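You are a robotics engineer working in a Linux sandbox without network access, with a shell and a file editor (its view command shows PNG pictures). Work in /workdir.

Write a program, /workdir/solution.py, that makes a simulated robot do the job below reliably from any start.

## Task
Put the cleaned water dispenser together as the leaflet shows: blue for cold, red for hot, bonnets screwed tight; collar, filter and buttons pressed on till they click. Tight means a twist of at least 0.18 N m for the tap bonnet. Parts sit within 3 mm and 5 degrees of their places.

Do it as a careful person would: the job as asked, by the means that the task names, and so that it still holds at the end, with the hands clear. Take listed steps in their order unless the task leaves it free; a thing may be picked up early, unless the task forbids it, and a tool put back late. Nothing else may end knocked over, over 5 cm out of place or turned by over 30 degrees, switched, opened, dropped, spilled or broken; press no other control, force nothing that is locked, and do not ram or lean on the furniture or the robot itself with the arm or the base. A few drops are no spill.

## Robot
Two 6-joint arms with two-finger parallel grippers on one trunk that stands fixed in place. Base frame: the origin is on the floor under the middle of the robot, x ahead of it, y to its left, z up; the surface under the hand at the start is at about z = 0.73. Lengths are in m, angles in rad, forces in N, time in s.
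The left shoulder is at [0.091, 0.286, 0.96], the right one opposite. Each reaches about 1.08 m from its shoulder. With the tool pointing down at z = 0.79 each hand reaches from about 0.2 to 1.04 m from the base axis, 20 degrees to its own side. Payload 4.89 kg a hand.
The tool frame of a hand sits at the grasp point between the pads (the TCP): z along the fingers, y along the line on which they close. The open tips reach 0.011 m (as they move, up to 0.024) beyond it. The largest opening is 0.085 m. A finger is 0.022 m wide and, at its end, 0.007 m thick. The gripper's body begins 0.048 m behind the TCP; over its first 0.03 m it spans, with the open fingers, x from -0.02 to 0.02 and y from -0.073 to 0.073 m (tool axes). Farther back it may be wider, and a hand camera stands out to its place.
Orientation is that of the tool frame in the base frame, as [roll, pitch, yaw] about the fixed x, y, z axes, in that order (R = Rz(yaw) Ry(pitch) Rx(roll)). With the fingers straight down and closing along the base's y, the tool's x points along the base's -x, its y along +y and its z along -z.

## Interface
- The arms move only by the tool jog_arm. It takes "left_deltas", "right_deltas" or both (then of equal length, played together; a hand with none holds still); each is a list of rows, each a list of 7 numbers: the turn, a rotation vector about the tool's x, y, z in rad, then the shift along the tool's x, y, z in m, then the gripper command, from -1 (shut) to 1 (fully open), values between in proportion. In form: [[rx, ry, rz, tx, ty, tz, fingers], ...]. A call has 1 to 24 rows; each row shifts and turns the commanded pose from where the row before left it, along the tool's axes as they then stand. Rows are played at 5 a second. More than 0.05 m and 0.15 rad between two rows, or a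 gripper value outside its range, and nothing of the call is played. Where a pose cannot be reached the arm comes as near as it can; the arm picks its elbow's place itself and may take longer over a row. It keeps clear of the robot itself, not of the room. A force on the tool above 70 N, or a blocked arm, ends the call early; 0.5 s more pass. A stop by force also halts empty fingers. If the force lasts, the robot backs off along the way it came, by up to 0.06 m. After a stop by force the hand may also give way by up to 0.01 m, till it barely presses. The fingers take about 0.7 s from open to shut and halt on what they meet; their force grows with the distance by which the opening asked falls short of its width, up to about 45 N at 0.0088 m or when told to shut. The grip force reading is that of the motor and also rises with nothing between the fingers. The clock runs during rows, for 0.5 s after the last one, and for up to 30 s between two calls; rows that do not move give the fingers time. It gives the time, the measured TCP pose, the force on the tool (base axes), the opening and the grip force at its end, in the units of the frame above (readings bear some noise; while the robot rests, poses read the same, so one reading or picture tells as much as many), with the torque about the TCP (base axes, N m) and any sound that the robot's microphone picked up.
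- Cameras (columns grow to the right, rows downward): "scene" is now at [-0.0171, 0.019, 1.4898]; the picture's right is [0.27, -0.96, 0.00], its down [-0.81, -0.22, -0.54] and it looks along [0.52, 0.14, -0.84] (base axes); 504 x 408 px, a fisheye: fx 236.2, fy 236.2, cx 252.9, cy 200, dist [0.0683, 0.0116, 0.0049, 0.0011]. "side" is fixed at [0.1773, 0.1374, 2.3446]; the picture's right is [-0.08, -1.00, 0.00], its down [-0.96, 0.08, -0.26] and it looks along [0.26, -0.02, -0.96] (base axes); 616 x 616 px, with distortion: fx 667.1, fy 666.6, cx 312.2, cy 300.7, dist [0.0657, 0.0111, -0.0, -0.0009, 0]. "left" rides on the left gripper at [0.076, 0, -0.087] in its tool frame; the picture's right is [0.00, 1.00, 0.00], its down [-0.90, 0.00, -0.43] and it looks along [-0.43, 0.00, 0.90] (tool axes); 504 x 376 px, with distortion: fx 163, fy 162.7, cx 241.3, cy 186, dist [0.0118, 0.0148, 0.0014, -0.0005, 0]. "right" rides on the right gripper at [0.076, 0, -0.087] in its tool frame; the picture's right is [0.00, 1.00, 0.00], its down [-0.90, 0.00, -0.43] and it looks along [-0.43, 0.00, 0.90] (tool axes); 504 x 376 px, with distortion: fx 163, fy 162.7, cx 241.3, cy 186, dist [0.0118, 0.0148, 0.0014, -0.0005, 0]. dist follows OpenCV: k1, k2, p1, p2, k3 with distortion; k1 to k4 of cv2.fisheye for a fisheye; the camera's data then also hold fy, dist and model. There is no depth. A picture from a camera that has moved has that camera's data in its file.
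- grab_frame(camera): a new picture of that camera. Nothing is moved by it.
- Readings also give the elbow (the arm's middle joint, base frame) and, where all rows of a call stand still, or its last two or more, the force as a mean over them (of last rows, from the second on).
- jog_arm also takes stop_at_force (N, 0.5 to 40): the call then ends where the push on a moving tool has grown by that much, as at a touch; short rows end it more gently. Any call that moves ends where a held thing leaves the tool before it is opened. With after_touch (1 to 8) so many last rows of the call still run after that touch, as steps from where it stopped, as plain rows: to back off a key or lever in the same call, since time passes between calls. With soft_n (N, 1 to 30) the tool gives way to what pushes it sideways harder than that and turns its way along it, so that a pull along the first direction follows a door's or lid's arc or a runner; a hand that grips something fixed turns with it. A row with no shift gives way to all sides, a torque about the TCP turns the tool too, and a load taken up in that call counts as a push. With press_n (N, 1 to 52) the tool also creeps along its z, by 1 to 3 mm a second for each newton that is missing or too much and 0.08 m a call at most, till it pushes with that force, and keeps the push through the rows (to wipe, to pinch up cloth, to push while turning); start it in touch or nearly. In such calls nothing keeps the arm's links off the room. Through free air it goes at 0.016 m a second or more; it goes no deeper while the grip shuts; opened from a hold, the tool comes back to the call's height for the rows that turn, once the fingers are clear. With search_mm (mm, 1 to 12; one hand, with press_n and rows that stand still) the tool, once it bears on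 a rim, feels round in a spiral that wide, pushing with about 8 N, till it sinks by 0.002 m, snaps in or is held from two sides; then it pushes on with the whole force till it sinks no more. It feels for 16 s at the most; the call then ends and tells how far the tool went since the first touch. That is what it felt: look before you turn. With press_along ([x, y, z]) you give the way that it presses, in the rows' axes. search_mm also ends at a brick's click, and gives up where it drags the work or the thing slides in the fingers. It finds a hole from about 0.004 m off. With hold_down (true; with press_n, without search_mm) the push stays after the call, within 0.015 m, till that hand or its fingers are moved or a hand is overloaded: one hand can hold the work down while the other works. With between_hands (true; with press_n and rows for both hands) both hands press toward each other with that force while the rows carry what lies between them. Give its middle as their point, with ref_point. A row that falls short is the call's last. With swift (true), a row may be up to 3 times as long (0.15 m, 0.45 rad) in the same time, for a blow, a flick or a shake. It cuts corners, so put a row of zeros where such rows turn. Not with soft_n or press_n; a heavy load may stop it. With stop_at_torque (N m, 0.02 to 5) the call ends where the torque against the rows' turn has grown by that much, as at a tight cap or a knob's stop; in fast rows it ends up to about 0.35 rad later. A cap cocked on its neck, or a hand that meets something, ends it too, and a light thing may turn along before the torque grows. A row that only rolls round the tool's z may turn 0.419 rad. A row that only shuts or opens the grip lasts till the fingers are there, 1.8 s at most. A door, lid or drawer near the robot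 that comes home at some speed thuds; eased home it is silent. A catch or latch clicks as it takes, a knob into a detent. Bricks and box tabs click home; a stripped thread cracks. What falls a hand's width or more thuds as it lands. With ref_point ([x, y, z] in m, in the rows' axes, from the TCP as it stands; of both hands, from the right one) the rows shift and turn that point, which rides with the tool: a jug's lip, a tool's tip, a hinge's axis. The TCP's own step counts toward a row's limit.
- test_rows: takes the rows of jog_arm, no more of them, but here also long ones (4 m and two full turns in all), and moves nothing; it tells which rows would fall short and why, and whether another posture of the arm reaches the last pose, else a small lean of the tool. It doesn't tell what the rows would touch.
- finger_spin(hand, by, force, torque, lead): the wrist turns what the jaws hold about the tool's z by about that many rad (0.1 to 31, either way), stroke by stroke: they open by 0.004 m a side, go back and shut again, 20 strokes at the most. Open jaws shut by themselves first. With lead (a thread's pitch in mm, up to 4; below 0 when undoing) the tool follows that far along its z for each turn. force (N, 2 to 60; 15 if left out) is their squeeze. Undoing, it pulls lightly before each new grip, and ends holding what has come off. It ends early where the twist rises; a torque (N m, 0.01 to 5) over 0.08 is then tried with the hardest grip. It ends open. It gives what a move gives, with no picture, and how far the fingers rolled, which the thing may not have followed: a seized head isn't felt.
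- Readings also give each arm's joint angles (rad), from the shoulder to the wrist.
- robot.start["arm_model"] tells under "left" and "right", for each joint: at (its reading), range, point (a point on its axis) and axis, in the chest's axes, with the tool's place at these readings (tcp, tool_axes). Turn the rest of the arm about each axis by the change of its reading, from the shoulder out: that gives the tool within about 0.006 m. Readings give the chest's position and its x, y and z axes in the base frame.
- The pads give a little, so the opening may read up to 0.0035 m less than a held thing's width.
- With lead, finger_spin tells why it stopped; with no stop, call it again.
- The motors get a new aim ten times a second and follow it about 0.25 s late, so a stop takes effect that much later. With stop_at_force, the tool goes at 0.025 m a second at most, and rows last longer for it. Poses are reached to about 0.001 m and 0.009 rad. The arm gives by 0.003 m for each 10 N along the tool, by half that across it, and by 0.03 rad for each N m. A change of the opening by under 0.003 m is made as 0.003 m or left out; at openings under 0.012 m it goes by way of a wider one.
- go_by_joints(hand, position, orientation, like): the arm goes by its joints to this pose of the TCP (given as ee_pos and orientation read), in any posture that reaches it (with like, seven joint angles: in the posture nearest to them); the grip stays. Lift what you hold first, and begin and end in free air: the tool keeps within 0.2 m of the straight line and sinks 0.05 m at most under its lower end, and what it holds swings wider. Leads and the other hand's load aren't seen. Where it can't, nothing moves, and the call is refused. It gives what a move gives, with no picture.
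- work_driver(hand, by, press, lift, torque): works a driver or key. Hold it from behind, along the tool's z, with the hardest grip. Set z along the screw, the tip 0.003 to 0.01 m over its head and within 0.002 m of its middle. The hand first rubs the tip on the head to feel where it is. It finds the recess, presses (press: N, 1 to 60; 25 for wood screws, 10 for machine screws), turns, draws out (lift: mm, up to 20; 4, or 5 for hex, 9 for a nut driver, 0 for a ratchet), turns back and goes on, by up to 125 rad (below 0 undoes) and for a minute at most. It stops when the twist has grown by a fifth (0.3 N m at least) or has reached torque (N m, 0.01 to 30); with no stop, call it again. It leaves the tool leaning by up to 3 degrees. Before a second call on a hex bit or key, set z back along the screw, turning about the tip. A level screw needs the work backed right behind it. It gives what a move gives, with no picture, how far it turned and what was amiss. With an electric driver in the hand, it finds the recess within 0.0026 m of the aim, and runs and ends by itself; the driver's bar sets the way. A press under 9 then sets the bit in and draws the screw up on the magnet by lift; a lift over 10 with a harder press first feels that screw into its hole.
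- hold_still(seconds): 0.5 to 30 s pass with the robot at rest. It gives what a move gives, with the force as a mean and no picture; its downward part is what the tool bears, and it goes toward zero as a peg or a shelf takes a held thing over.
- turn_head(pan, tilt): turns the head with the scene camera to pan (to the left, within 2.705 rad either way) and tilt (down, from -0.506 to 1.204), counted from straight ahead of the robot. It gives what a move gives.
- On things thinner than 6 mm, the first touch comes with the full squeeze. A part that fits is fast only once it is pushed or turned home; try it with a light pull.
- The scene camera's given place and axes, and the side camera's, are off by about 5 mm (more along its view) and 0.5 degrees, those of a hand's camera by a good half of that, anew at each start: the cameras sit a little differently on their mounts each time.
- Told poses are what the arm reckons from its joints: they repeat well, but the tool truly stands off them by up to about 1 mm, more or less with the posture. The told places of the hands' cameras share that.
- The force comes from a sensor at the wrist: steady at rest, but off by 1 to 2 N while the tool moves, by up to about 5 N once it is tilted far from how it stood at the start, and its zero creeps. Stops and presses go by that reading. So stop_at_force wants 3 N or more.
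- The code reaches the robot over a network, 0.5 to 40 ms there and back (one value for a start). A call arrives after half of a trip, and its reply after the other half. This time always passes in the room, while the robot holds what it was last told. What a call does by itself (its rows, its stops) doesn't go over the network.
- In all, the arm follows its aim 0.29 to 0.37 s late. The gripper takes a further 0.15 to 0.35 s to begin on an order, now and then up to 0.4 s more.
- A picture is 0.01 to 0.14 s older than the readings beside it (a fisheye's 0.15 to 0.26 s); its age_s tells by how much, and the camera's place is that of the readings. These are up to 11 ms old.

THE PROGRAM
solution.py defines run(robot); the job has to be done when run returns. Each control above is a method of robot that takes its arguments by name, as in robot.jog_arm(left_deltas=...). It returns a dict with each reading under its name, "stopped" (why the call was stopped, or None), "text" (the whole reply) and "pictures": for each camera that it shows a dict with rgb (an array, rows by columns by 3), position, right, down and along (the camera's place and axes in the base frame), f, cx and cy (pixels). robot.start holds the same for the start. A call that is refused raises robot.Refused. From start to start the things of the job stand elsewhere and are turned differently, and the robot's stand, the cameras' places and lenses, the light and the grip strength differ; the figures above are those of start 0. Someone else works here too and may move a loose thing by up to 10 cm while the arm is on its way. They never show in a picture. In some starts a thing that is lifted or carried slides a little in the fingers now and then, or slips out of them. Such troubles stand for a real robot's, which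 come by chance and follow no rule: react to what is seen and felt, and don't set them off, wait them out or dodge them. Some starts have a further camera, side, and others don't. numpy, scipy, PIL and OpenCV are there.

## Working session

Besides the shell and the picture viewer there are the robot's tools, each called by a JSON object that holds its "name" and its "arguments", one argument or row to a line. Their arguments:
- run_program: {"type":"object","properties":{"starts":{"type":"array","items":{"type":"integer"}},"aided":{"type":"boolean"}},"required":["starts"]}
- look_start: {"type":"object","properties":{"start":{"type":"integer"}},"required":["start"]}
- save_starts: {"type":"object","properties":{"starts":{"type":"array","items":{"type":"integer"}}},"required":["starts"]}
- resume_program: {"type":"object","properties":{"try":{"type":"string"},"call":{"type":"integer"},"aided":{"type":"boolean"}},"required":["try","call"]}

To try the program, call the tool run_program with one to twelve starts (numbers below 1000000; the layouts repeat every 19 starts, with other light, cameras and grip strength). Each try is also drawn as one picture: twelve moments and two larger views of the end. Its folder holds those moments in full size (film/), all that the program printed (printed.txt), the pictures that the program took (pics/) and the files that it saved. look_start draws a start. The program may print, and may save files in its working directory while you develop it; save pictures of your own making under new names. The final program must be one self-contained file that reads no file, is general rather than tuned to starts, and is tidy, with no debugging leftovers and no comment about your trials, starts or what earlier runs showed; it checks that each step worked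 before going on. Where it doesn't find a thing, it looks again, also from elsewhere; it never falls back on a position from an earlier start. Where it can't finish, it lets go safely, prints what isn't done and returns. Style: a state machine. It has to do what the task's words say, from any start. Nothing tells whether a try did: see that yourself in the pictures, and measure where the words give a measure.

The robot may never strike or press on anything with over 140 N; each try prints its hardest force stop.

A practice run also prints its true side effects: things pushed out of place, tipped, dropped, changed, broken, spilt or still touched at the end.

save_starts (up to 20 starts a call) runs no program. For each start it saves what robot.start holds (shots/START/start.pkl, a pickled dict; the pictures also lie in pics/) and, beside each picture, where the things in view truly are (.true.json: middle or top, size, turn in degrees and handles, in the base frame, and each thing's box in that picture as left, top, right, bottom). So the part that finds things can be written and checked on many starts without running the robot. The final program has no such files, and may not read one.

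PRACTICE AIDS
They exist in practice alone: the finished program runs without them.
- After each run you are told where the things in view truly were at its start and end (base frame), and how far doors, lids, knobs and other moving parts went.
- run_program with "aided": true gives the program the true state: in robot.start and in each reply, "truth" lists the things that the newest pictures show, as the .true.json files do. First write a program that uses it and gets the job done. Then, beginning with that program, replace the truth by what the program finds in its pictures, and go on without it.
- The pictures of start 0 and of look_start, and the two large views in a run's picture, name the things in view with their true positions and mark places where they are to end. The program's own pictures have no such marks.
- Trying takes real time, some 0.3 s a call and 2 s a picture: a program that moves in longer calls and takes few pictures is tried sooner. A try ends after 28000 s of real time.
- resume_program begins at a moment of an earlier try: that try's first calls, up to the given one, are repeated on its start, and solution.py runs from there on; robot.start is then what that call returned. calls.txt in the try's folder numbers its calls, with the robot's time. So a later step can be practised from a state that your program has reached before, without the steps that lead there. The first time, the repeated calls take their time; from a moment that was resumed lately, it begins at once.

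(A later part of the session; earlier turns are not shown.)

```bash
cd /workdir; cat src/d_plan.py src/e_motion.py
```

```text
# ------------------------------------------------------------------------------------------------
# Planning
# ------------------------------------------------------------------------------------------------

# How the hand holds a part: the width between the pads and, in the part's frame, the hand's lean and yaw
# and the place of the fingertips.
Grasp = namedtuple("Grasp", "width lean yaw tip")
# One carry: the hand takes the part at `pick` and sets it down at `place`, on the seat or on `spot`.
Carry = namedtuple("Carry", "cost side grasp pick place spot", defaults=[None])

LEAST_GAP = 0.003
HOVER = 0.04
YAWS = np.arange(36) * PI / 18
LEANS = np.radians([0, -10, 10, -20, 20, -30, 30, -40, 40, -45, 45])
STEEP_LEANS = np.radians([45, 50, 55, 60, 65, -35, -40, -45])
PAN_DIP = np.radians(5)
TRUNK = Solid(0, .82, 0, .17, .58, x=.02)


def taking_width(grasp):
    return grasp.width + 0.014


def leaving_width(grasp):
    return max(grasp.width + 0.008, 0.014)


def lean_cost(lean):
    """Upright is best; with the camera turned downward, it judges distances on the table poorly."""
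    return 2.5 * abs(lean) + 2.0 * max(-lean, 0)


def upright_grasp(width, tips, lean, yaw=0.0, x=0.0, y=0.0):
    """The grasp of a standing part at x, y, with the lowest edge of the fingertips at the height `tips`."""
    past = 0.014 * lean * np.cos(lean)
    return Grasp(width, lean, yaw, (x - past * np.cos(yaw), y - past * np.sin(yaw), tips + PAD_HALF_WIDTH * abs(np.sin(lean))))


def holding_poses(foot, yaws, grasp, tilt=0.0):
    """Poses in which the pads hold a part whose foot is at `foot`, one for each of the part's yaws."""
    yaws = np.asarray(yaws, float)
    poses = np.stack(np.broadcast_arrays(0.0, 0.0, 0.0, yaws + grasp.yaw, grasp.lean + tilt * np.cos(grasp.yaw)), -1)
    x, y, z = turn((0, tilt, 0)) @ grasp.tip
    aside = (x + 1j * y) * np.exp(1j * yaws)
    tips = foot + np.stack([aside.real, aside.imag, z + 0 * yaws], -1)
    poses[..., :3] = tips - tool_axes(poses)[..., 2] * tip_depth(grasp.width)
    return poses


def pressing_pose(top, yaw, lean):
    """The pose in which the lowest edge of the shut fingertips rests on this point."""
    pose = np.array([0, 0, 0, yaw, lean])
    edge = -PAD_HALF_WIDTH * np.sign(lean) if abs(lean) > 0.05 else 0.0
    pose[:3] = top - tool_axes(pose) @ (edge, 0, tip_depth(0.0))
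    return pose


def part_yaws(kind, frame):
    """The yaws that a part in this frame may as well be said to have."""
    return frame.yaw + (YAWS[:1] if np.sin(frame.tilt) > 0.1 else YAWS[::18] if kind.oblong else YAWS)


def moving_grasps(kind):
    """Grasps from above, by the part's middle."""
    yaws = (PI / 2,) if kind is PAN else YAWS[:18:3] if kind is GRILLE else (0.0,)
    return [upright_grasp(kind.width, kind.tips, lean, yaw) for lean in LEANS for yaw in yaws]


def fitting_grasps(kind):
    """Pan and grille go under the taps, so they are held near one end: the pan by its front wall."""
    if not kind.oblong:
        return moving_grasps(kind)
    width, tips, x, ys = (.0025, .013, .0277, (.035, .045)) if kind is PAN else (.05, .002, 0.0, (.045, .055))
    return [upright_grasp(width, tips, lean, end * np.sign(lean) * PI / 2, x, end * y)
            for lean in STEEP_LEANS for end in (-1, 1) for y in ys]


@functools.lru_cache(maxsize=None)
def turning_grasps(kind, tilt, final):
    """Grasps by which a round part that rests at one tilt can be set down at another (both in degrees)."""
    tips = np.mgrid[-.016:.0161:.001, 0:1, -.016:.075:.001].reshape(3, -1).T
    finger = np.mgrid[-PAD_HALF_WIDTH:PAD_HALF_WIDTH:5j, 0:1, 0:.06:11j].reshape(3, -1).T
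    rests = [kind.resting(0, 0, 0, 0, np.radians(angle)) for angle in (tilt, final)]
    grasps = []
    for slant in np.radians(np.arange(-60 - final, 61 - tilt, 5 if tilt > final + 60 else 15)):
        axes = turn((0, slant, 0))
        points = tips[:, None] + finger @ axes.T
        room = np.min([rest.outer(points)[..., 2].min(1) for rest in rests], axis=0)
        for solid in (solid for solid in kind.solids if solid.radius < 0.02):
            core = (np.outer(np.arange(solid.z0 + .001, solid.z1 - .001, .0005), UP) - tips[:, None]) @ axes
            held = 0.0005 * np.sum((np.abs(core[..., 0]) < .01) & (np.abs(core[..., 2] - .016) < .015), 1)
            able = (room > 0.0015) & (held > 0.003)
            for wider in (other for other in kind.solids if other.radius > solid.radius):
                able &= wider.distance(points.reshape(-1, 3)).reshape(len(tips), -1).min(1) > 0.002
            if able.any():
                best = np.argmax(able * (np.minimum(held, .014) + np.minimum(room, .004) - 0.05 * np.abs(core[..., 0].mean(1))))
                grasps += [Grasp(2 * solid.radius, slant * np.cos(yaw), yaw, tuple(tips[best])) for yaw in (0.0, PI)]
    return grasps


def span(a, b):
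    """A measure of the way between poses: about how far the parts of the hand travel."""
    step = np.asarray(b) - a
    return length(step[..., :3]) + 0.1 * np.abs(step[..., 3]) + 0.25 * np.abs(step[..., 4])


def fine_line(a, b, spacing=0.008):
    return chain(a, b, int(span(a, b) / spacing) + 2)


class Planner:
    """Chooses grasps and ways for one arm at a time, the other standing where `resting` says."""

    def __init__(self, world, arms, resting):
        self.world, self.arms, self.resting = world, arms, dict(resting)
        self.random = np.random.default_rng(0)

    def spheres(self, side, poses, hand):
        arm = self.arms[side]
        joints = arm.solve(poses)
        links, link_radii = arm.link_spheres(joints)
        centres = np.einsum("nij,mj->nmi", tool_axes(poses), hand[:, :3]) + poses[:, None, :3]
        return joints, np.concatenate([links, centres], 1), np.r_[link_radii, hand[:, 3]]

    def examine(self, side, poses, opening, load=None, without=None):
        """For each pose the least free space round the arm (negative if out of reach), and a cost."""
        poses = np.reshape(poses, (-1, 5))
        free, cost = np.full(len(poses), -1.0), np.full(len(poses), np.inf)
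        hand = hand_spheres(round(opening, 3))
        hand = hand if load is None else np.vstack([load, hand])
        able = np.flatnonzero(self.arms[side].solve(poses)["ease"] > 0)
        for batch in np.array_split(able, len(able) // 400 + 1) if len(able) else ():
            joints, centres, radii = self.spheres(side, poses[batch], hand)
            slack = np.r_[np.zeros(len(radii) - len(hand)), hand[:, 4]]
            gaps = self.world.gaps(centres.reshape(-1, 3), np.tile(radii, len(batch)), without)
            gaps = gaps.reshape(len(batch), -1) + slack
            gaps[:, :-len(hand)] -= 0.005
            free[batch] = np.minimum(gaps.min(1), self.robot_gap(side, centres, radii, len(hand)))
            weights = np.where(slack > 0.002, 0.02, radii / 0.02)
            cost[batch] = np.exp(-np.maximum(gaps, 0) / 0.006) @ weights + 1.5 * np.exp(-joints["ease"] / 0.15)
        return free, np.where(free >= LEAST_GAP, cost, np.inf)

    def robot_gap(self, side, centres, radii, hand_size):
        """Free space between an arm and the trunk, its own upper arm and the other arm."""
        def between(points, sizes, others, other_sizes):
            return (length(points[:, :, None] - others[:, None]) - sizes[:, None] - other_sizes).min((1, 2))

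        other = "left" if side == "right" else "right"
        bulky = np.vstack([hand_spheres(FULL_OPENING)[-11:], (0, 0, -.035, .075, 0)])
        _, parked, parked_radii = self.spheres(other, self.resting[other][None], bulky)
        big = np.flatnonzero(radii > 0.02)
        tool = big[big >= len(radii) - hand_size]
        trunk = TRUNK.distance(centres[:, big].reshape(-1, 3)).reshape(len(centres), -1) - radii[big]
        return np.min([trunk.min(1), between(centres[:, big[::2]], radii[big[::2]], parked, parked_radii) - 0.03,
                       between(centres[:, tool], radii[tool], centres[:, :9:2], radii[:9:2]) - 0.03], axis=0)

    def descent_cost(self, side, poses, height, opening, without=None):
        """The cost of coming straight down by `height` onto each of the poses."""
        _, cost = self.examine(side, poses, opening, without=without)
        for lift in np.linspace(0, height, int(height / 0.015) + 2)[:0:-1]:
            able = np.isfinite(cost)
            cost[able] = np.maximum(cost[able], self.examine(side, raised(poses[able], lift), opening, None, without)[1])
        return cost

    def table_option(self, side, part, frame, grasp):
        """Cost and pose of the best way to hold the part where it stands on the table in this frame."""
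        poses = holding_poses(frame.origin, part_yaws(part.kind, frame), grasp, frame.tilt)
        cost = self.descent_cost(side, poses, HOVER, taking_width(grasp), part)
        cost += 0.1 * (1 - np.cos(poses[:, 3]))
        return cost.min(), self.arms[side].unwound(poses[cost.argmin()])

    def seat_option(self, side, step, part, grasp):
        """Cost and pose of the best way to hold the part on its seat, the camera facing the front panel."""
        frame = self.world.release(step)
        poses = holding_poses(frame.origin, part_yaws(step.kind, frame), grasp)
        cost = self.descent_cost(side, poses, standoff(step), leaving_width(grasp), part)
        if step.kind is BONNET:
            room = self.stroke_room(side, step, poses[0, 3] - grasp.yaw, grasp, part, LEAST_GAP)
            cost += np.where(room >= 2, 10 / np.maximum(room, 1), np.inf)
        if step.kind is PAN:
            dipped = poses + (0, 0, 0.012, 0, PAN_DIP * np.sign(grasp.lean))
            cost = np.maximum(cost, self.examine(side, dipped, grasp.width, without=part)[1])
        cost += 0.0 if step.kind.oblong else 0.4 * (1 + np.cos(poses[:, 3] - self.world.dispenser.yaw))
        return cost.min(), self.arms[side].unwound(poses[cost.argmin()])

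    def stroke_room(self, side, step, yaw, grasp, part, gap):
        """From each of the YAWS, counted from `yaw`, by how many of them the hand can turn a bonnet clockwise."""
        poses = holding_poses(self.world.seat(step).origin, yaw + YAWS, grasp)
        able = self.examine(side, poses, leaving_width(grasp), without=part)[0] >= gap
        able &= self.arms[side].solve(poses)["ease"] > 10 * gap
        return np.cumprod([np.roll(able, k) for k in range(13)], axis=0)[1:].sum(0)

    def carries(self, step, parts):
        """Ways to fit one of the parts, best first: directly, or by first setting it down elsewhere."""
        fits = sorted(((cost + lean_cost(grasp.lean) * (not step.kind.oblong), side, grasp, pose)
                       for side in self.arms for grasp in fitting_grasps(step.kind)
                       for cost, pose in [self.seat_option(side, step, parts[0], grasp)] if cost < 1e3),
                      key=lambda fit: fit[0])
        direct = []
        for cost, side, grasp, place in fits:
            if direct and cost > min(carry.cost for carry, _ in direct) + 0.3:
                break
            for part in (part for part in parts if part.frame.tilt < 0.1):
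                more, pick = self.table_option(side, part, part.frame, grasp)
                if more < np.inf:
                    direct.append((Carry(cost + more, side, grasp, pick, place), part))
        direct.sort(key=lambda option: option[0].cost)
        good = [option for option in direct if option[0].cost < fits[0][0] + 3.5]
        yield from good
        for part in parts:
            yield from ((carry, part) for carry in self.handovers(part, fits[:1] + fits[1:12:5]))
        yield from direct[len(good):]

    def free_spots(self, part):
        """Places on the table with room for the part, the roomiest first."""
        xy = np.mgrid[0.3:0.95:0.05, -0.55:0.56:0.05].reshape(2, -1).T
        points = np.c_[xy, np.full(len(xy), self.world.table + 0.1)]
        room = np.min([self.world.gaps(points + height * UP, np.zeros(len(xy)), part, 0.3)
                       for height in (0.0, 0.1)], axis=0)
        for kind, frame in self.world.bodies(part):
            room = np.minimum(room, length(xy - frame.origin[:2]) - kind.radius + 0.03)
        room = np.minimum(room, self.world.clutter.inland(xy) + 0.02) - part.kind.radius
        fit = (room > 0.02) & (self.world.dispenser.inner(points)[:, :2] ** 2 @ (1, 1) > (0.2 + part.kind.radius) ** 2)
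        order = np.argsort(0.1 * length(xy - self.world.dispenser.origin[:2]) - room)
        return xy[order[fit[order]]]

    def takes(self, part, frame, final):
        """Ways to take the part where it rests in this frame, so that it can be set down at the `final` tilt."""
        tilt = round(np.degrees(frame.tilt))
        return sorted(((cost + lean_cost(pose[4]), side, grasp, pose) for side in self.arms
                       for grasp in (turning_grasps(part.kind, tilt, final) if tilt else moving_grasps(part.kind))
                       for cost, pose in [self.table_option(side, part, frame, grasp)] if cost < np.inf),
                      key=lambda take: take[0])

    def moves(self, part, takes, final, onward=lambda frame: 0.0):
        """Carries that leave the part on a free spot at the `final` tilt, in a frame whose `onward` cost is low."""
        kind, found = part.kind, []
        for spot in self.free_spots(part)[:60] if takes else ():
            frames = [kind.resting(*spot, self.world.table, yaw, np.radians(final))
                      for yaw in (YAWS[::3] if final else YAWS[:18:3] if kind.oblong else YAWS[:1])]
            for later, frame in sorted(zip(map(onward, frames), frames), key=lambda pair: pair[0])[:4]:
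                options = (Carry(cost + more + later, side, grasp, pick, place, frame) for cost, side, grasp, pick in takes[:8]
                           for more, place in [self.table_option(side, part, frame, grasp)] if more < np.inf)
                found += itertools.islice(options, 3 * (later < np.inf))
            if len({id(carry.spot) for carry in found}) >= 12:
                break
        return sorted(found, key=lambda carry: carry.cost)[:4]

    def handovers(self, part, fits):
        """Carries to a spot from which one of the `fits` can take the part, or from which it can be stood up."""
        def standing(frame):
            return min([take[0] for take in self.takes(part, frame, 0)], default=np.inf)

        takes = self.takes(part, part.frame, 0)
        for _, side, grasp, _ in fits:
            yield from self.moves(part, takes, 0, lambda frame: self.table_option(side, part, frame, grasp)[0])
        if part.frame.tilt > 0.1:
            final = min(round(np.degrees(part.frame.tilt)), 80 if part.kind is BAFFLE else 97 if part.kind is VALVE else 90)
            yield from self.moves(part, self.takes(part, part.frame, final), final, standing)

    def viewpoints(self, targets, sides, yaws=YAWS[::3], facing=UP):
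        """Sides and poses, best first, from which a camera sees the targets from near by, and from `facing`."""
        targets = targets[::len(targets) // 16 + 1]
        eyes = targets.mean(0) + np.mgrid[-.3:.31:.06, -.3:.31:.06, .14:.45:.06].reshape(3, -1).T
        rays = targets - eyes[:, None]
        sighted = self.world.in_line_of_sight(np.repeat(eyes, len(targets), 0), np.tile(targets, (len(eyes), 1)))
        worth = sighted.reshape(len(eyes), -1) * np.maximum(-rays @ facing / length(rays), 0) ** 2 / (length(rays) + 0.2)
        options = []
        for yaw, lean in itertools.product(yaws, (-0.4, 0.0, 0.4, 0.8)):
            axes = tool_axes((0, 0, 0, yaw, lean))
            x, y, z = np.moveaxis(rays @ axes, -1, 0)
            gain = np.sum(worth * ((np.abs(x) < 0.45 * z) & (np.abs(y) < 0.8 * z)) * z / length(rays), 1) * (1 - 0.15 * abs(lean))
            poses = np.c_[eyes - axes @ CAMERA, np.tile((yaw, lean), (len(eyes), 1))]
            for side in sides:
                able = np.flatnonzero((gain > 0) & (self.arms[side].solve(poses)["ease"] > 0.1))
                able = able[np.argsort(-gain[able])[:30]]
                able = able[self.examine(side, poses[able], FULL_OPENING)[0] > 0.03]
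                options += [(gain[i], side, self.arms[side].unwound(poses[i])) for i in able[:1]]
        return [(side, pose) for _, side, pose in sorted(options, key=lambda option: -option[0])]

    def nudges(self, contact, outward, travel, leeway, without):
        """Side and first pose, best first, for shut fingers to push inward at `contact`, or within `leeway` of it."""
        tips = np.mgrid[-PAD_HALF_WIDTH:PAD_HALF_WIDTH:23j, -.007:.007:2j, -.012:0:13j].reshape(3, -1).T + tip_depth(0.0) * UP
        options = []
        for side, arm in self.arms.items():
            poses = np.vstack([holding_poses(contact, YAWS, upright_grasp(0, 0, lean)) for lean in (-0.4, 0.4, *STEEP_LEANS)])
            points = np.einsum("nij,mj->nmi", tool_axes(poses), tips) + poses[:, None, :3] - contact
            foremost = np.where(points[..., 2] < 0.004, points @ outward, 1.0).argmin(1)
            poses[:, :3] -= points[np.arange(len(poses)), foremost] * (1, 1, 0)
            for aside in np.linspace(-leeway, leeway, 5):
                moved = poses + np.r_[aside * np.cross(UP, outward), 0, 0]
                cost = self.descent_cost(side, moved, 0.02, 0.0, without) + 60 * abs(aside)
                cost += self.examine(side, moved - np.r_[travel * outward, 0, 0], 0.0, without=without)[1]
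                options += [(cost[i], side, arm.unwound(moved[i])) for i in np.argsort(cost)[:2] if cost[i] < np.inf]
        return [(side, pose) for _, side, pose in sorted(options, key=lambda option: option[0])]

    def route(self, side, start, goal, opening, load=None, without=None):
        """Waypoints from start to goal that touch nothing: up, across and down if that can be done."""
        start, goal = self.arms[side].unwound([start, goal])
        ends = self.examine(side, [start, goal], opening, load, without)[0] - 0.001
        if ends[1] < 0:
            return None

        def clear(a, b, margin):
            line = fine_line(a, b)
            needed = np.minimum(margin, np.minimum(ends[0] + 0.2 * span(start, line), ends[1] + 0.2 * span(goal, line)))
            return all(np.all(self.examine(side, line[part], opening, load, without)[0] >= needed[part])
                       for part in (slice(2, None, 6), slice(None)))

        if span(start, goal) < 0.05 and clear(start, goal, 0.008):
            return [goal]
        lowest = max(start[2], goal[2], self.world.table + 0.14)
        for margin in (0.025, 0.012):
            for height in lowest + np.arange(0, 0.3, 0.03):
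                way = [start, raised(start, height - start[2]), raised(goal, height - goal[2]), goal]
                if all(clear(way[k], way[k + 1], margin) for k in (1, 0, 2)):
                    return way[1:]
        for margin in (0.015, 0.008):
            way = self.explore(start, goal, functools.partial(clear, margin=margin))
            if way:
                return way[1:]
        return None

    def explore(self, start, goal, clear):
        """Grows a tree of straight moves from each end till they meet, and shortens the way."""
        low = np.minimum(start, goal) - (0.2, 0.2, 0.0, 0.4, 0.0)
        high = np.maximum(start, goal) + (0.2, 0.2, 0.3, 0.4, 0.0)
        trees = [[start]], [[goal]]
        for count in range(500):
            grown, other = trees if count % 2 else trees[::-1]
            aim = self.random.uniform(low, high)
            branch = min(grown, key=lambda way: span(way[-1], aim))
            tip = branch[-1] + (aim - branch[-1]) * min(1.0, self.random.uniform(0.03, 0.15) / span(branch[-1], aim))
            if not clear(branch[-1], tip):
                continue
            grown.append(branch + [tip])
            meeting = min(other, key=lambda way: span(way[-1], tip))
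            if clear(tip, meeting[-1]):
                way = grown[-1] + meeting[::-1]
                way, short = (way if grown is trees[0] else way[::-1]), [start]
                while len(way) > 1:
                    way = way[next(k for k in range(len(way) - 1, 0, -1) if k == 1 or clear(way[0], way[k])):]
                    short.append(way[0])
                return short
        return None


# ------------------------------------------------------------------------------------------------
# Moving the hands
# ------------------------------------------------------------------------------------------------

class Link:
    """Calls the robot, and keeps its latest readings and the sounds that it has heard."""

    def __init__(self, robot):
        self.robot, self.reply, self.sounds = robot, robot.start, []

    def call(self, control, **arguments):
        try:
            self.reply = getattr(self.robot, control)(**arguments)
        except self.robot.Refused as refusal:
            raise Trouble(f"{control} was refused: {refusal}")
        self.sounds += [line for line in self.reply["text"].splitlines() if line.startswith("heard")]
        return self.reply


class Hand:
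    """One arm with its gripper. Every move starts from the measured pose."""

    def __init__(self, link, side):
        self.link, self.side = link, side
        self.model = ArmModel(link.robot.start["arm_model"][side], link.robot.start["chest position"])
        self.fingers = 2 * min(self.width / FULL_OPENING, 1.0) - 1

    def reading(self, name):
        return np.array(self.link.reply[f"{self.side}_{name}"], float)

    @property
    def width(self):
        return float(self.reading("gripper_width"))

    @property
    def frame(self):
        return Frame(self.reading("ee_pos"), Rotation.from_euler("xyz", self.reading("orientation")).as_matrix())

    @property
    def pose(self):
        frame = self.frame
        return self.model.unwound([*frame.origin, frame.yaw, np.arctan2(frame.axes[2, 0], -frame.axes[2, 2])])

    def picture(self):
        return self.link.robot.grab_frame(camera=self.side)["pictures"][self.side]

    def rows(self, frames):
        steps = (a.inverse() @ b for a, b in zip([self.frame] + frames, frames))
        return [[*Rotation.from_matrix(step.axes).as_rotvec().tolist(), *step.origin.tolist(), float(self.fingers)]
                for step in steps]

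    def play(self, rows, **options):
        """Plays the rows; returns why they were stopped, or None."""
        for first in range(0, len(rows), 24):
            stopped = self.link.call("jog_arm", **{f"{self.side}_deltas": rows[first:first + 24]}, **options)["stopped"]
            if stopped and "left the tool" in stopped:
                raise Slip("it slipped out of the fingers")
            if stopped:
                return stopped
        return None

    def still(self, count):
        return [[0.0] * 6 + [float(self.fingers)]] * count

    def trace(self, waypoints, stride):
        """Tool frames along straight lines through the waypoints, `stride` apart at most."""
        frames, last = [], self.pose
        for pose in waypoints:
            count = max(span(last, pose) / stride, np.abs(pose[3:] - last[3:]).sum() / 0.13)
            frames += [tool_frame(p) for p in chain(last, pose, int(count) + 2)[1:]]
            last = pose
        return frames

    def can_follow(self, waypoints):
        frames = self.trace(waypoints, 0.04)
        picked = [frames[k] for k in np.unique(np.linspace(0, len(frames) - 1, 24).round().astype(int))]
        try:
            return "short" not in self.link.robot.test_rows(**{f"{self.side}_deltas": self.rows(picked)})["text"]
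        except self.link.robot.Refused:
            return False

    def move(self, waypoints, stride=0.025):
        """Goes through free air, and comes to rest."""
        stopped = self.play(self.rows(self.trace(waypoints, stride)) + self.still(2))
        if stopped or span(self.pose, waypoints[-1]) > 0.012:
            raise Trouble(f"the {self.side} hand did not get there: {stopped or 'out of reach'}")

    def shift(self, offset, stride=0.01):
        frame, count = self.frame, int(length(offset) / stride) + 1
        return self.rows([Frame(frame.origin + np.multiply(offset, k / count), frame.axes) for k in range(1, count + 1)])

    def rise(self, height):
        stopped = height and self.play(self.shift(height * UP) + self.still(2))
        if stopped:
            raise Trouble(f"the {self.side} hand could not rise: {stopped}")

    def settle(self, pose, tolerance=0.0003):
        """Comes to the pose finely. The joints have play, so each try ends on the same way down."""
        radial = (pose[:3] - self.model.base) * (1, 1, 0)
        aside = np.r_[np.cross(UP, radial) * 0.002 / length(radial), 0, 0]
        for _ in range(5):
            self.move([raised(pose, 0.007) + aside, raised(pose, 0.004), raised(pose, 0.0015), pose], 0.006)
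            if length(self.pose[:2] - pose[:2]) < tolerance:
                break

    def feel(self, offset, force=4.0, stride=0.003):
        """Moves by the offset unless it meets something on the way; tells whether it did."""
        stopped = self.play(self.shift(offset, stride), stop_at_force=force)
        if stopped and "as was asked" not in stopped:
            raise Trouble(f"the {self.side} hand was stopped: {stopped}")
        return bool(stopped)

    def press(self, force, rows=None, **options):
        """Pushes straight down with this force."""
        return self.play(rows or self.still(5), press_n=force, press_along=(-self.frame.axes[2]).tolist(), **options)

    def open(self, width):
        self.fingers = 2 * width / FULL_OPENING - 1
        self.play(self.still(2))

    def shut(self):
        self.open(0.0)
```

```bash
cd /workdir; cat src/f1_view.py src/f2_sight.py
```

```text
# ------------------------------------------------------------------------------------------------
# Pictures
# ------------------------------------------------------------------------------------------------

WOOD = (0.17, 0.26, 4.85)  # about the logarithms of its red over green, its green over blue, and its red


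def sample(image, pixels):
    """The image at these pixels (columns, rows), interpolated; zero outside."""
    flat = np.asarray(pixels, np.float32).reshape(-1, 2)
    padded = np.resize(flat, (len(flat) // 1024 + 1, 1024, 2))
    values = cv2.remap(image, padded, None, cv2.INTER_LINEAR).reshape(-1, *image.shape[2:])
    return values[:len(flat)].reshape(pixels.shape[:-1] + image.shape[2:])


def paint_hull(image, pixels):
    hull = cv2.convexHull(np.round(np.clip(pixels, -4000, 4000) * 16).astype(np.int32))
    cv2.fillConvexPoly(image, hull, 1, cv2.LINE_8, 4)


class View:
    """A picture of a hand camera.

    `mount` corrects the camera's told place, in the tool's axes: a shift, and a turn about the TCP.
    """

    def __init__(self, picture, tool, opening, mount):
        axes = np.array([picture["right"], picture["down"], picture["along"]]).T
        self.told = tool.inverse() @ Frame(picture["position"], Rotation.from_matrix(axes).as_matrix())
        self.tool, self.opening, self.mount = tool, opening, mount
        self.focal = np.array([picture["f"], picture.get("fy", picture["f"])])
        self.centre = np.array([picture["cx"], picture["cy"]])
        self.distortion = np.r_[picture.get("dist", []), np.zeros(5)][:5]
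        self.rgb = picture["rgb"].astype(np.float32)
        self.clear = self.unhidden()

    @property
    def camera(self):
        return self.tool @ Frame(self.mount[:3], turn(self.mount[3:])) @ self.told

    def project(self, points):
        """Pixels of the points; those that the lens cannot see come out far off the picture."""
        local = self.camera.inner(points)
        depth = np.maximum(local[..., 2], np.hypot(local[..., 0], local[..., 1]) / 2.5 + 1e-9)
        x, y = local[..., 0] / depth, local[..., 1] / depth
        k1, k2, p1, p2, k3 = self.distortion
        r = x * x + y * y
        gain = 1 + r * (k1 + r * (k2 + r * k3))
        bent = np.stack([x * gain + 2 * p1 * x * y + p2 * (r + 2 * x * x),
                         y * gain + 2 * p2 * x * y + p1 * (r + 2 * y * y)], -1)
        return bent * self.focal + self.centre

    def on_level(self, pixels, z):
        """The points at height z that show at these pixels."""
        plain = cv2.undistortPoints(((pixels - self.centre) / self.focal)[:, None], np.eye(3), self.distortion)
        rays = np.c_[plain[:, 0], np.ones(len(pixels))] @ self.camera.axes.T
        return self.camera.origin + rays * (z - self.camera.origin[2]) / np.minimum(rays[:, 2:], -0.01)

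    def shows(self, layer, points):
        return sample(self.layers[layer] * self.clear, self.project(points))

    def layers(self):
        """Images from 0 to 1: the brightness, and how surely each pixel is wood or has a part's colour."""
        soft = cv2.GaussianBlur(self.rgb, (0, 0), 0.7)
        red, green, blue = np.moveaxis(np.log(soft + 6), -1, 0)
        tones = np.stack([red - green, green - blue, red], -1)
        brown = np.all(np.abs(tones - WOOD) < (0.09, 0.12, 1.0), -1) & (self.clear > 0)
        warm, yellow, light = np.moveaxis(tones - (np.median(tones[brown], 0) if brown.sum() > 2000 else WOOD), -1, 0)

        def ramp(values, start, end):
            return np.clip((values - start) / (end - start), 0, 1).astype(np.float32)

        cool = -(warm + yellow)
        layers = {"bright": soft[..., 2] / 255, "lit": soft[..., 0] / 255, "red": ramp(warm - 0.3 * yellow, 0.1, 0.6),
                  "green": ramp(yellow - warm, 0.15, 0.55) * ramp(yellow, -0.3, -0.15)}
        layers["blue"] = ramp(cool, 0.3, 0.95) * (1 - layers["green"])
        plain = 1 - np.maximum(layers["red"], layers["green"])
        layers["wood"] = plain * ramp(cool, 0.42, 0.1) * ramp(light, -0.95, -0.45)
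        layers["grey"] = (1 - layers["wood"]) * plain * ramp(cool, 0.95, 0.7)
        layers["dark"] = layers["grey"] * ramp(light, -0.1, -0.35)
        return layers

    def unhidden(self):
        """1 where the picture shows something other than the hand itself."""
        hidden = np.zeros(self.rgb.shape[:2], np.uint8)
        ball = np.vstack([np.eye(3), -np.eye(3), (np.indices((2, 2, 2)).reshape(3, -1).T * 2 - 1) / np.sqrt(3)])
        for *centre, radius, _ in hand_spheres(round(self.opening, 3))[:-11]:
            paint_hull(hidden, self.project(self.tool.outer(centre + ball * (radius + 0.002))))
        hidden = np.maximum.accumulate(hidden, axis=0)
        hidden[:2] = hidden[:, :2] = hidden[:, -2:] = 1
        return (1 - hidden).astype(np.float32)


# ------------------------------------------------------------------------------------------------
# Fitting shapes to pictures
# ------------------------------------------------------------------------------------------------

def outside(view, frame, solids, pixels):
    """About how many pixels each of these lies outside the outline of the solids; negative within."""
    distance = np.full(len(pixels), 1e3)
    for solid in solids:
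        ring = cv2.convexHull(view.project(frame.outer(solid.corners)).astype(np.float32))[:, 0]
        normals = (np.roll(ring, -1, axis=0) - ring)[:, ::-1] * (1, -1)
        normals /= length(normals)[:, None] + 1e-9
        distance = np.minimum(distance, (pixels @ normals.T - np.sum(ring * normals, 1)).max(1))
    return distance


def outline(view, frame, solid, spacing=3.0):
    """Points (in the frame) along the solid's outline in the view, and the outward directions in the picture."""
    pixels = view.project(frame.outer(solid.corners)).astype(np.float32)
    ring = cv2.convexHull(pixels, returnPoints=False).ravel()
    ring = np.r_[ring, ring[0]]
    sides = np.diff(pixels[ring], axis=0)
    run = np.r_[0, np.cumsum(length(sides))]
    at = np.linspace(0, run[-1], int(np.clip(run[-1] / spacing, 12, 160)), endpoint=False)
    side = np.minimum(np.searchsorted(run, at, side="right"), len(sides)) - 1
    points = np.stack([np.interp(at, run, values) for values in solid.corners[ring].T], -1)
    return points, sides[side, ::-1] * (1, -1) / (length(sides[side])[:, None] + 1e-9)


def find_edges(image, pixels, outward, reach):
    """How far outward from each pixel the image falls most steeply, and whether it clearly does."""
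    steps = np.arange(-reach - 1, reach + 1.01, 0.5)
    profile = sample(image, pixels[:, None] + steps[:, None] * outward[:, None])
    fall, steps = profile[:, :-2] - profile[:, 2:], steps[1:-1]
    peak = (fall[:, 1:-1] >= fall[:, :-2]) & (fall[:, 1:-1] >= fall[:, 2:])
    best = (peak * fall[:, 1:-1] * np.exp(-0.5 * (steps[1:-1] / reach) ** 2)).argmax(1) + 1
    before, top, after = (fall[np.arange(len(fall)), best + k] for k in (-1, 0, 1))
    offset = steps[best] + 0.25 * (before - after) / np.minimum(before - 2 * top + after, -1e-6)
    return offset, (top > 0.025) & (top >= np.maximum(before, after))


def fit_outlines(views, marks, place, spread, reaches, visible, bleed=1e-6):
    """Moves a thing till its outlines lie on the edges in the views.

    A mark is a solid, an image layer, and +1 or -1 as the layer is higher or lower inside. `place` gives the thing's
    frame for a vector of corrections, of which `spread` tells the likely sizes. All edges may lie about `bleed` pixels
    too far in or out. Returns the frame, the number of outline points in sight, and the share of them on an edge.
    """
    spread = np.r_[spread, bleed]
    x, expected, close = np.zeros(len(spread)), 0, 0
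    for reach in reaches:
        frame, seen, expected = place(x), [], 0
        for view in views:
            for solid, layer, sign in marks:
                points, outward = outline(view, frame, solid)
                pixels = view.project(frame.outer(points))
                keep = np.minimum(*(sample(view.clear, pixels + k * outward) for k in (-reach - 1, reach + 1))) > 0.99
                keep[keep] = visible(view, frame, points[keep], solid)
                if keep.any():
                    offset, found = find_edges(view.layers[layer], pixels[keep], sign * outward[keep], reach)
                    edge = pixels[keep] + sign * offset[:, None] * outward[keep]
                    seen.append((view, points[keep][found], edge[found], outward[keep][found]))
                    expected += keep.sum()
        groups = [(view, *(np.vstack(column) for column in zip(*(rest for v, *rest in seen if v is view))))
                  for view in dict.fromkeys(view for view, *_ in seen)]

        def misses(x):
            frame = place(x)
            return np.concatenate([np.sum((view.project(frame.outer(points)) - edge) * outward, 1) + x[-1]
                                   for view, points, edge, outward in groups] + [np.zeros(0)])

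        for _ in range(3):
            miss = misses(x)
            slopes = np.stack([misses(x + step) - miss for step in np.diag(spread) / 100], -1) * 100
            weights = 1 / (1 + (miss / max(0.4, reach / 4)) ** 2)
            x = x - spread * np.linalg.solve((slopes.T * weights) @ slopes + np.eye(len(x)),
                                             (slopes.T * weights) @ miss + x / spread)
        close = np.sum(np.abs(misses(x)) < 1.0)
    return place(x), expected, close / max(expected, 1)


# ------------------------------------------------------------------------------------------------
# Finding the things
# ------------------------------------------------------------------------------------------------

def disc(z, radius, x=0.0, y=0.0):
    return Solid(z, z, radius, x=x, y=y)


DISPENSER_MARKS = [(Solid(BODY.z1, BODY.z1, BODY.radius, BODY.dx, BODY.dy), "bright", 1),
                   (disc(BODY.z1, TANK.radius, TANK.x), "bright", -1), (LEDGE, "bright", 1),
                   *((disc(TAP_TOP, radius, TAP_X, y), "bright", sign)
                     for y in (COLD_Y, HOT_Y) for radius, sign in ((.0133, 1), (.0096, -1)))]
LEAST_SCORE = 0.2


class Sight:
    """Keeps the world up to date from pictures of the hand cameras."""

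    def __init__(self, world):
        self.world = world
        self.mounts = {"left": np.zeros(6), "right": np.zeros(6)}

    def find_dispenser(self, views):
        """Looks for the white top with its dark tank, and then for the side that has the taps."""
        world, cell = self.world, 0.005
        plane = np.moveaxis(np.mgrid[0.1:1.2:cell, -0.8:0.8:cell, 0:1], 0, -1)[:, :, 0] + (world.table + BODY.z1) * UP
        level = (sum(view.shows("bright", plane) for view in views)
                 / np.maximum(sum(sample(view.clear, view.project(plane)) for view in views), 0.1))
        patch = np.moveaxis(np.mgrid[-24:25, -24:25, 0:1], 0, -1).reshape(-1, 3) * cell + 0.2 * UP
        matches = []
        for yaw in np.arange(30) * PI / 60:
            local = patch @ turn_z(yaw)
            top = (BODY.distance(local) < 0) & (TANK.distance(local) > 0)
            fit = cv2.matchTemplate(level, top.reshape(49, 49).astype(np.float32), cv2.TM_CCOEFF)
            row, column = np.unravel_index(fit.argmax(), fit.shape)
            matches.append((fit.max(), *plane[row + 24, column + 24, :2], yaw))
        _, x, y, yaw = max(matches)
        middles = [(solid.x, solid.y, (solid.z0 + solid.z1) / 2) for solid in FITTINGS]
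        world.dispenser = min((Frame.level(x, y, world.table, yaw + quarter * PI / 2) for quarter in range(4)),
                              key=lambda frame: sum(view.shows("wood", frame.outer(middles)).sum() for view in views))

    def in_sight(self, view, frame, points, _):
        """Whether the camera looks down on each of the points, with nothing in between."""
        eye, points = view.camera.origin, frame.outer(points)
        return self.world.in_line_of_sight(eye, points) & (eye[2] - points[:, 2] > 0.25 * length(eye - points))

    def fingers_offset(self, view):
        """How far from their true place, in the tool's axes, the view shows the open fingertips."""
        bare, tip = copy.copy(view), tip_depth(view.opening)
        bare.clear = np.ones_like(view.clear)
        pads = [(Solid(tip - .03, tip, 0, .0095, .003, -.0015, side * (view.opening / 2 + .0033)), "lit", -1) for side in (-1, 1)]

        def in_sight(_view, _frame, points, _solid):
            return (points[:, 2] > tip - 1e-5) | (np.abs(points[:, 1]) < view.opening / 2 + .001) & (points[:, 2] > tip - .028)

        frame, _, _ = fit_outlines([bare], pads, lambda x: view.tool @ Frame.level(*x[:3]), np.full(3, 0.004), (8, 5, 3, 2, 2), in_sight)
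        return view.tool.inner(frame.origin)

    def calibrate(self, views):
        """The fingertips tell how each camera is shifted on its hand, and the dispenser how it is turned."""
        for mount in self.mounts.values():
            mount[:3] -= np.median([self.fingers_offset(view) for view in views if view.mount is mount] or [np.zeros(3)], axis=0)
        start = self.world.dispenser

        def place(x):
            self.mounts["left"][3:], self.mounts["right"][3:] = x[3:6], x[6:9]
            return start @ Frame.level(x[0], x[1], 0, x[2])

        spread = np.r_[0.003, 0.003, 0.015, np.full(6, 0.002)]
        self.world.dispenser, _, share = fit_outlines(views, DISPENSER_MARKS, place, spread,
                                                      (10, 7, 5, 3, 2, 1.5, 1.5), self.in_sight)
        DEBUG("calibrated", round(share, 2))
        return share > 0.5

    def follow_dispenser(self, views, held=None):
        """Corrects the dispenser's place, by more if a little does not do; tells whether it is still about there."""
        start = self.world.dispenser

        def in_sight(view, frame, points, solid):
            seen = self.in_sight(view, frame, points, solid)
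            return seen if held is None else seen & (outside(view, held.frame, held.kind.solids, view.project(frame.outer(points))) > 4)

        def fit(spread, reaches):
            return fit_outlines(views, DISPENSER_MARKS, lambda x: start @ Frame.level(x[0], x[1], 0, x[2]),
                                np.array([1, 1, 5]) * spread, reaches, in_sight)

        frame, expected, share = fit(0.0003, (4, 2, 1.5))
        if expected >= 60 and share < 0.7:
            wide = fit(0.003, (14, 10, 7, 5, 3, 2, 1.5))
            frame, expected, share = wide if wide[2] > max(share + 0.15, 0.6) else (frame, expected, share)
        DEBUG("dispenser", start.inner(frame.origin) * 1e3, round(np.degrees(wrap(frame.yaw - start.yaw)), 2), expected, round(share, 2))
        if expected >= 60 and share > 0.5:
            self.world.dispenser = frame
        return expected < 60 or share > 0.35

    def beside_dispenser(self, view):
        """1 where the picture shows neither the hand nor the dispenser."""
        if "beside" not in view.layers:
            hidden = np.zeros(view.clear.shape, np.uint8)
            for solid in (BODY, *FITTINGS):
                corners = self.world.dispenser.outer(solid.corners)
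                paint_hull(hidden, view.project(np.linspace(corners[:32], corners[32:], 4).reshape(-1, 3)))
            view.layers["beside"] = view.clear * (1 - cv2.dilate(hidden, np.ones((3, 3))))
        return view.layers["beside"]

    def contrast(self, views, part):
        """How much more of its colour there is within the part's outline than round it, and the weight of the views."""
        total = weights = 0.0
        for view in views:
            corners = view.project(part.frame.outer(np.vstack([solid.corners for solid in part.kind.solids])))
            pixels = np.linspace(corners.min(0) - 5, corners.max(0) + 5, 36)
            pixels = np.stack(np.meshgrid(*pixels.T), -1).reshape(-1, 2)
            clear = sample(self.beside_dispenser(view), pixels) > 0.99
            if clear.mean() < 0.2:
                continue
            distance = outside(view, part.frame, part.kind.solids, pixels)
            inner, ring = clear & (distance < 0), clear & (distance > 1) & (distance < 4)
            if inner.any() and ring.any():
                colour = sample(view.layers[part.colour], pixels)
                weight = sample(view.layers["wood"], pixels[ring]).mean() ** 4 * (inner.sum() / np.sum(distance < 0)) ** 2
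                weight *= (0.5 / length(view.camera.origin - part.middle)) ** 2
                total, weights = total + weight * (colour[inner].mean() - colour[ring].mean()), weights + weight
        return total / (weights + 0.05), weights

    def fit_part(self, views, part, reaches):
        """The part, shifted and turned on the table till its outline fits the views."""
        def place(x):
            return Frame.level(*(part.middle + (x[0], x[1], 0)), x[2]) @ Frame(part.frame.origin - part.middle, part.frame.axes)

        def in_sight(view, frame, points, solid):
            pixels = view.project(frame.outer(points))
            others = [other for other in part.kind.solids if other is not solid]
            in_own_shadow = (part.colour == "dark") & (frame.outer(points)[:, 2] < self.world.table + 0.001)
            return (outside(view, frame, others, pixels) > 1) & (sample(self.beside_dispenser(view), pixels) > 0.99) & ~in_own_shadow

        marks = [(solid, part.colour, 1) for solid in part.kind.solids]
        spread = np.array([0.005, 0.005, 0.3 if part.has_heading else 1e-6])
        part = Part(part.kind, part.colour, *fit_outlines(views, marks, place, spread, reaches, in_sight, bleed=0.5))
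        part.score = part.share * self.contrast(views, part)[0]
        return part

    def follow(self, view, part, doubt=False):
        """Corrects the part's place, and if in `doubt` the way that it rests; tells whether it is still about there."""
        found = self.fit_part([view], part, (8, 4, 2, 2))
        for pixels in self.spots(view, part.colour) if doubt else ():
            if length(pixels - view.project(part.middle)).min() < 8:
                for guess in self.guesses(view, part.kind, part.colour, pixels):
                    rival = self.fit_part([view], guess, (4, 3, 2, 2))
                    DEBUG("rival", round(np.degrees(rival.frame.tilt)), round(rival.score, 2), round(found.score, 2)) if rival.score > found.score - 0.05 and abs(np.sin(rival.frame.tilt) - np.sin(found.frame.tilt)) > .1 else None
                    if rival.score > found.score + 0.1:
                        found, part.foot_known = rival, False
        DEBUG("follow", part.kind.name, (found.middle - part.middle) * 1e3, found.edges, round(found.share, 2), part=found)
        if found.edges < 10:
            return not self.gone(view, part)
        if found.share > 0.45:
            part.frame = found.frame
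        return found.share > 0.45

    def socket_depth(self, view, part, z):
        """How much darker the end face at the height z is within the socket's rim than round it."""
        angle = np.arange(12) * PI / 6
        rings = np.multiply.outer(part.kind.socket + np.array([-0.0022, 0.0022]), np.c_[np.cos(angle), np.sin(angle), 0 * angle])
        shifts = np.moveaxis(np.mgrid[-2:3, -2:3, 0:1], 0, -1).reshape(-1, 1, 1, 3) * 0.0006
        light = np.log(sample(view.rgb, view.project(part.frame.outer(rings + shifts + z * UP))).sum(-1) + 20)
        return (light[:, 1] - light[:, 0]).mean(1).max()

    def find_foot(self, view, part):
        """Where an end of the part faces the camera, tells by the socket whether that is its foot."""
        eye = view.camera.origin - part.middle
        facing = eye @ part.frame.axes[:, 2] / length(eye)
        if part.kind.socket and abs(facing) > 0.5 and not (part.foot_known and part.has_heading):
            depth = self.socket_depth(view, part, part.kind.height * (facing > 0))
            DEBUG("socket", round(facing, 2), round(depth, 2))
            if (depth > 0.2) == (facing > 0):
                part.swap_ends()
            part.foot_known = True

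    def seated(self, view, step):
        """Whether the view shows the step's part on its seat; None if it does not show enough of that place."""
        world, kind = self.world, step.kind
        seat = world.seat(step)
        if kind.oblong:
            solid = kind.solids[0]
            mark = (solid, "bright", -1) if kind is PAN else (replace(solid, z0=solid.z1), "bright", 1)
            frame, expected, share = fit_outlines([view], [mark], lambda x: seat @ Frame.level(x[0], x[1], 0, x[2]),
                                                  np.array([0.001, 0.001, 0.01]), (3, 2, 1.5), self.in_sight, bleed=0.3)
            DEBUG("seated", seat.inner(frame.origin) * 1e3, expected, round(share, 2))
            near = np.all(np.abs(seat.inner(frame.origin)[:2]) < ((0.002, 0.004) if kind is PAN else 0.004))
            return near and share > (0.8 if kind is PAN else 0.93) if expected >= 40 else None
        points = np.vstack([seat.outer((solid.corners[32::2] + (0, 0, solid.z1) * np.array(0.4)) / 1.4) for solid in kind.solids])
        points = points[world.in_line_of_sight(view.camera.origin, points) & (sample(view.clear, view.project(points)) > 0.99)]
        DEBUG("seated", len(points), round(float(view.shows(step.colour, points).mean()), 2) if len(points) else None)
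        return np.quantile(view.shows(step.colour, points), 0.8) > 0.25 if len(points) >= 4 else None

    def gone(self, view, part):
        """Whether the view shows bare wood where the part should be."""
        core = part.frame.outer([(0, 0, (solid.z0 + solid.z1) / 2) for solid in part.kind.solids])
        ring = view.project(core)[:, None] + 2.0 * np.array([(0, 0), (1, 0), (-1, 0), (0, 1), (0, -1)])
        near = length(view.camera.origin - part.middle) < 0.4
        return near and sample(view.layers["wood"] * view.clear, ring).min() > 0.9

    def spots(self, view, colour):
        """The pixels of each patch of this colour that has wood round it."""
        beside = self.beside_dispenser(view)
        labels, _ = ndimage.label(view.layers[colour] * beside > 0.4)
        for label, box in enumerate(ndimage.find_objects(labels), 1):
            box = tuple(slice(max(side.start - 4, 0), side.stop + 4) for side in box)
            if np.sum(labels[box] == label) >= 8:
                spot = ndimage.binary_fill_holes(labels[box] == label)
                ring = np.abs(ndimage.distance_transform_edt(~spot) - 2.75) < 1.25
                if np.sum((view.layers["wood"][box] * beside[box])[ring]) > 0.4 * ring.sum():
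                    yield np.argwhere(spot)[::spot.sum() // 400 + 1, ::-1] + (box[1].start, box[0].start)

    def guesses(self, view, kind, colour, pixels):
        """Parts of this kind, upright or fallen over, that might account for a patch of colour."""
        def size(pixels):
            return 2 * cv2.minEnclosingCircle(pixels.astype(np.float32))[1] + 1

        table, corners = self.world.table, np.vstack([solid.corners for solid in kind.solids])
        for tilt in np.radians([0, *kind.tilts]):
            middle = Part(kind, colour, kind.resting(0, 0, table, 0, tilt)).middle
            points = view.on_level(pixels, middle[2])[:, :2]
            longest = np.linalg.eigh(np.cov(points.T))[1][:, 1]
            yaw = np.arctan2(longest[1], longest[0]) + PI / 2 * kind.oblong
            centre = cv2.minEnclosingCircle(points.astype(np.float32))[0]
            spins = np.arange(1 if tilt == 0 else 4 if len(kind.solids) == 1 else 8) * PI / 4
            parts = [Part(kind, colour, kind.resting(*centre, table, yaw + spin, tilt)) for spin in spins]
            parts = [part for part in parts if 0.65 < size(pixels) / size(view.project(part.frame.outer(corners))) < 1.4]
            for part in parts:
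                part.score = self.contrast([view], part)[0]
            yield from sorted(parts, key=lambda part: part.score)[-1:]

    def find_parts(self, views):
        """Finds all the parts that are not yet fitted."""
        world = self.world
        wanted = [(step.kind, step.colour) for step in STEPS[len(world.fitted):]]
        guesses = [part for view in views for colour in {colour for _, colour in wanted} for pixels in self.spots(view, colour)
                   for kind in {kind for kind, its in wanted if its == colour} for part in self.guesses(view, kind, colour, pixels)]
        tried, found = [], []
        for part in sorted(guesses, key=lambda part: -part.score):
            alike = [other for other in tried + found if (other.kind, other.colour) == (part.kind, part.colour)
                     and length(other.middle - part.middle) < 0.008 and other.frame.axes[:, 2] @ part.frame.axes[:, 2] > 0.8]
            if part.score > LEAST_SCORE and not alike:
                best = sorted(views, key=lambda view: -self.contrast([view], part)[1])[:6]
                tried.append(part)
                found.append(self.fit_part(best, part, (4, 3, 2)))
        world.loose = []
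        for part in sorted(found, key=lambda part: -part.score * (1.25 if part.frame.tilt < 0.1 else 1.0)):
            apart = world.from_things(part_spheres(part.kind, part.frame)[:, :3], horizon=0.01).min() > 0.002
            if part.score > LEAST_SCORE and apart and (part.kind, part.colour) in wanted:
                wanted.remove((part.kind, part.colour))
                world.loose.append(part)

    def find_clutter(self, views):
        """Space through which wood is seen is empty. What remains, and stands on the table, is clutter."""
        world, clutter = self.world, self.world.clutter
        taken = clutter.low.copy()
        for view in views:
            wood = cv2.erode(view.layers["wood"] * view.clear, np.ones((3, 3)))
            taken[taken] = sample(wood, view.project(clutter.cells[taken])) < 0.7
        labels, _ = ndimage.label(ndimage.binary_opening(~taken[..., 0], iterations=2))
        if not labels.any():
            raise Trouble("the table is not in sight")
        bare = labels == np.bincount(labels[labels > 0]).argmax()
        tabletop = np.zeros(labels.shape, np.uint8)
        paint_hull(tabletop, cv2.boxPoints(cv2.minAreaRect(np.argwhere(bare)[:, ::-1].astype(np.float32))))
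        taken[taken] = world.from_things(clutter.cells[taken], horizon=0.02) > 0.012
        feet = taken[..., 0] & ndimage.binary_erosion(tabletop, iterations=2)
        feet[feet] = world.from_things(clutter.cells[..., 2, :][feet], horizon=0.02) > 0.012
        labels, count = ndimage.label(ndimage.binary_opening(feet, np.ones((2, 2))))
        stands = np.zeros(labels.shape, np.uint8)
        for label in range(1, count + 1):
            paint_hull(stands, np.argwhere(labels == label)[:, ::-1])
        taken &= ndimage.binary_dilation(stands, iterations=2)[..., None]
        solid = np.logical_and.accumulate(taken, axis=2)
        floating = taken & ~solid
        solid[floating] = self.hides_wood(views, clutter.cells[floating], ndimage.binary_erosion(bare, iterations=2)) >= 2
        clutter.fill(ndimage.binary_dilation(solid, np.ones((3, 3, 3)), iterations=3, mask=taken), tabletop)
        across = clutter.cells[..., 0, 1][tabletop > 0]
        world.sides = (min(across.min(), -0.6), max(across.max(), 0.6))

    def hides_wood(self, views, points, bare):
        """For each of the points, in how many of the views it lies in front of the bare table."""
        world, count = self.world, np.zeros(len(points), int)
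        for view in views:
            eye = view.camera.origin
            ground = eye + (points - eye) * (eye[2] - world.table) / np.maximum(eye[2] - points[:, 2:], 1e-3)
            cells = (ground - world.clutter.corner)[:, 1::-1] / Clutter.CELL
            count += sample(bare.astype(np.float32), cells) * sample(self.beside_dispenser(view), view.project(points)) > 0.99
        return count

    def unseen(self, views):
        """Points of the largest patch of the table that the dispenser has hidden from all the views."""
        clutter = self.world.clutter
        hidden = clutter.field[..., 0] < 0
        for view in views:
            points = clutter.cells[..., 0, :][hidden]
            hidden[hidden] = (sample(self.beside_dispenser(view), view.project(points)) < 0.99)
        labels, _ = ndimage.label(hidden)
        return clutter.cells[..., 0, :][hidden & (labels == np.bincount(labels[hidden], minlength=1).argmax())]
```

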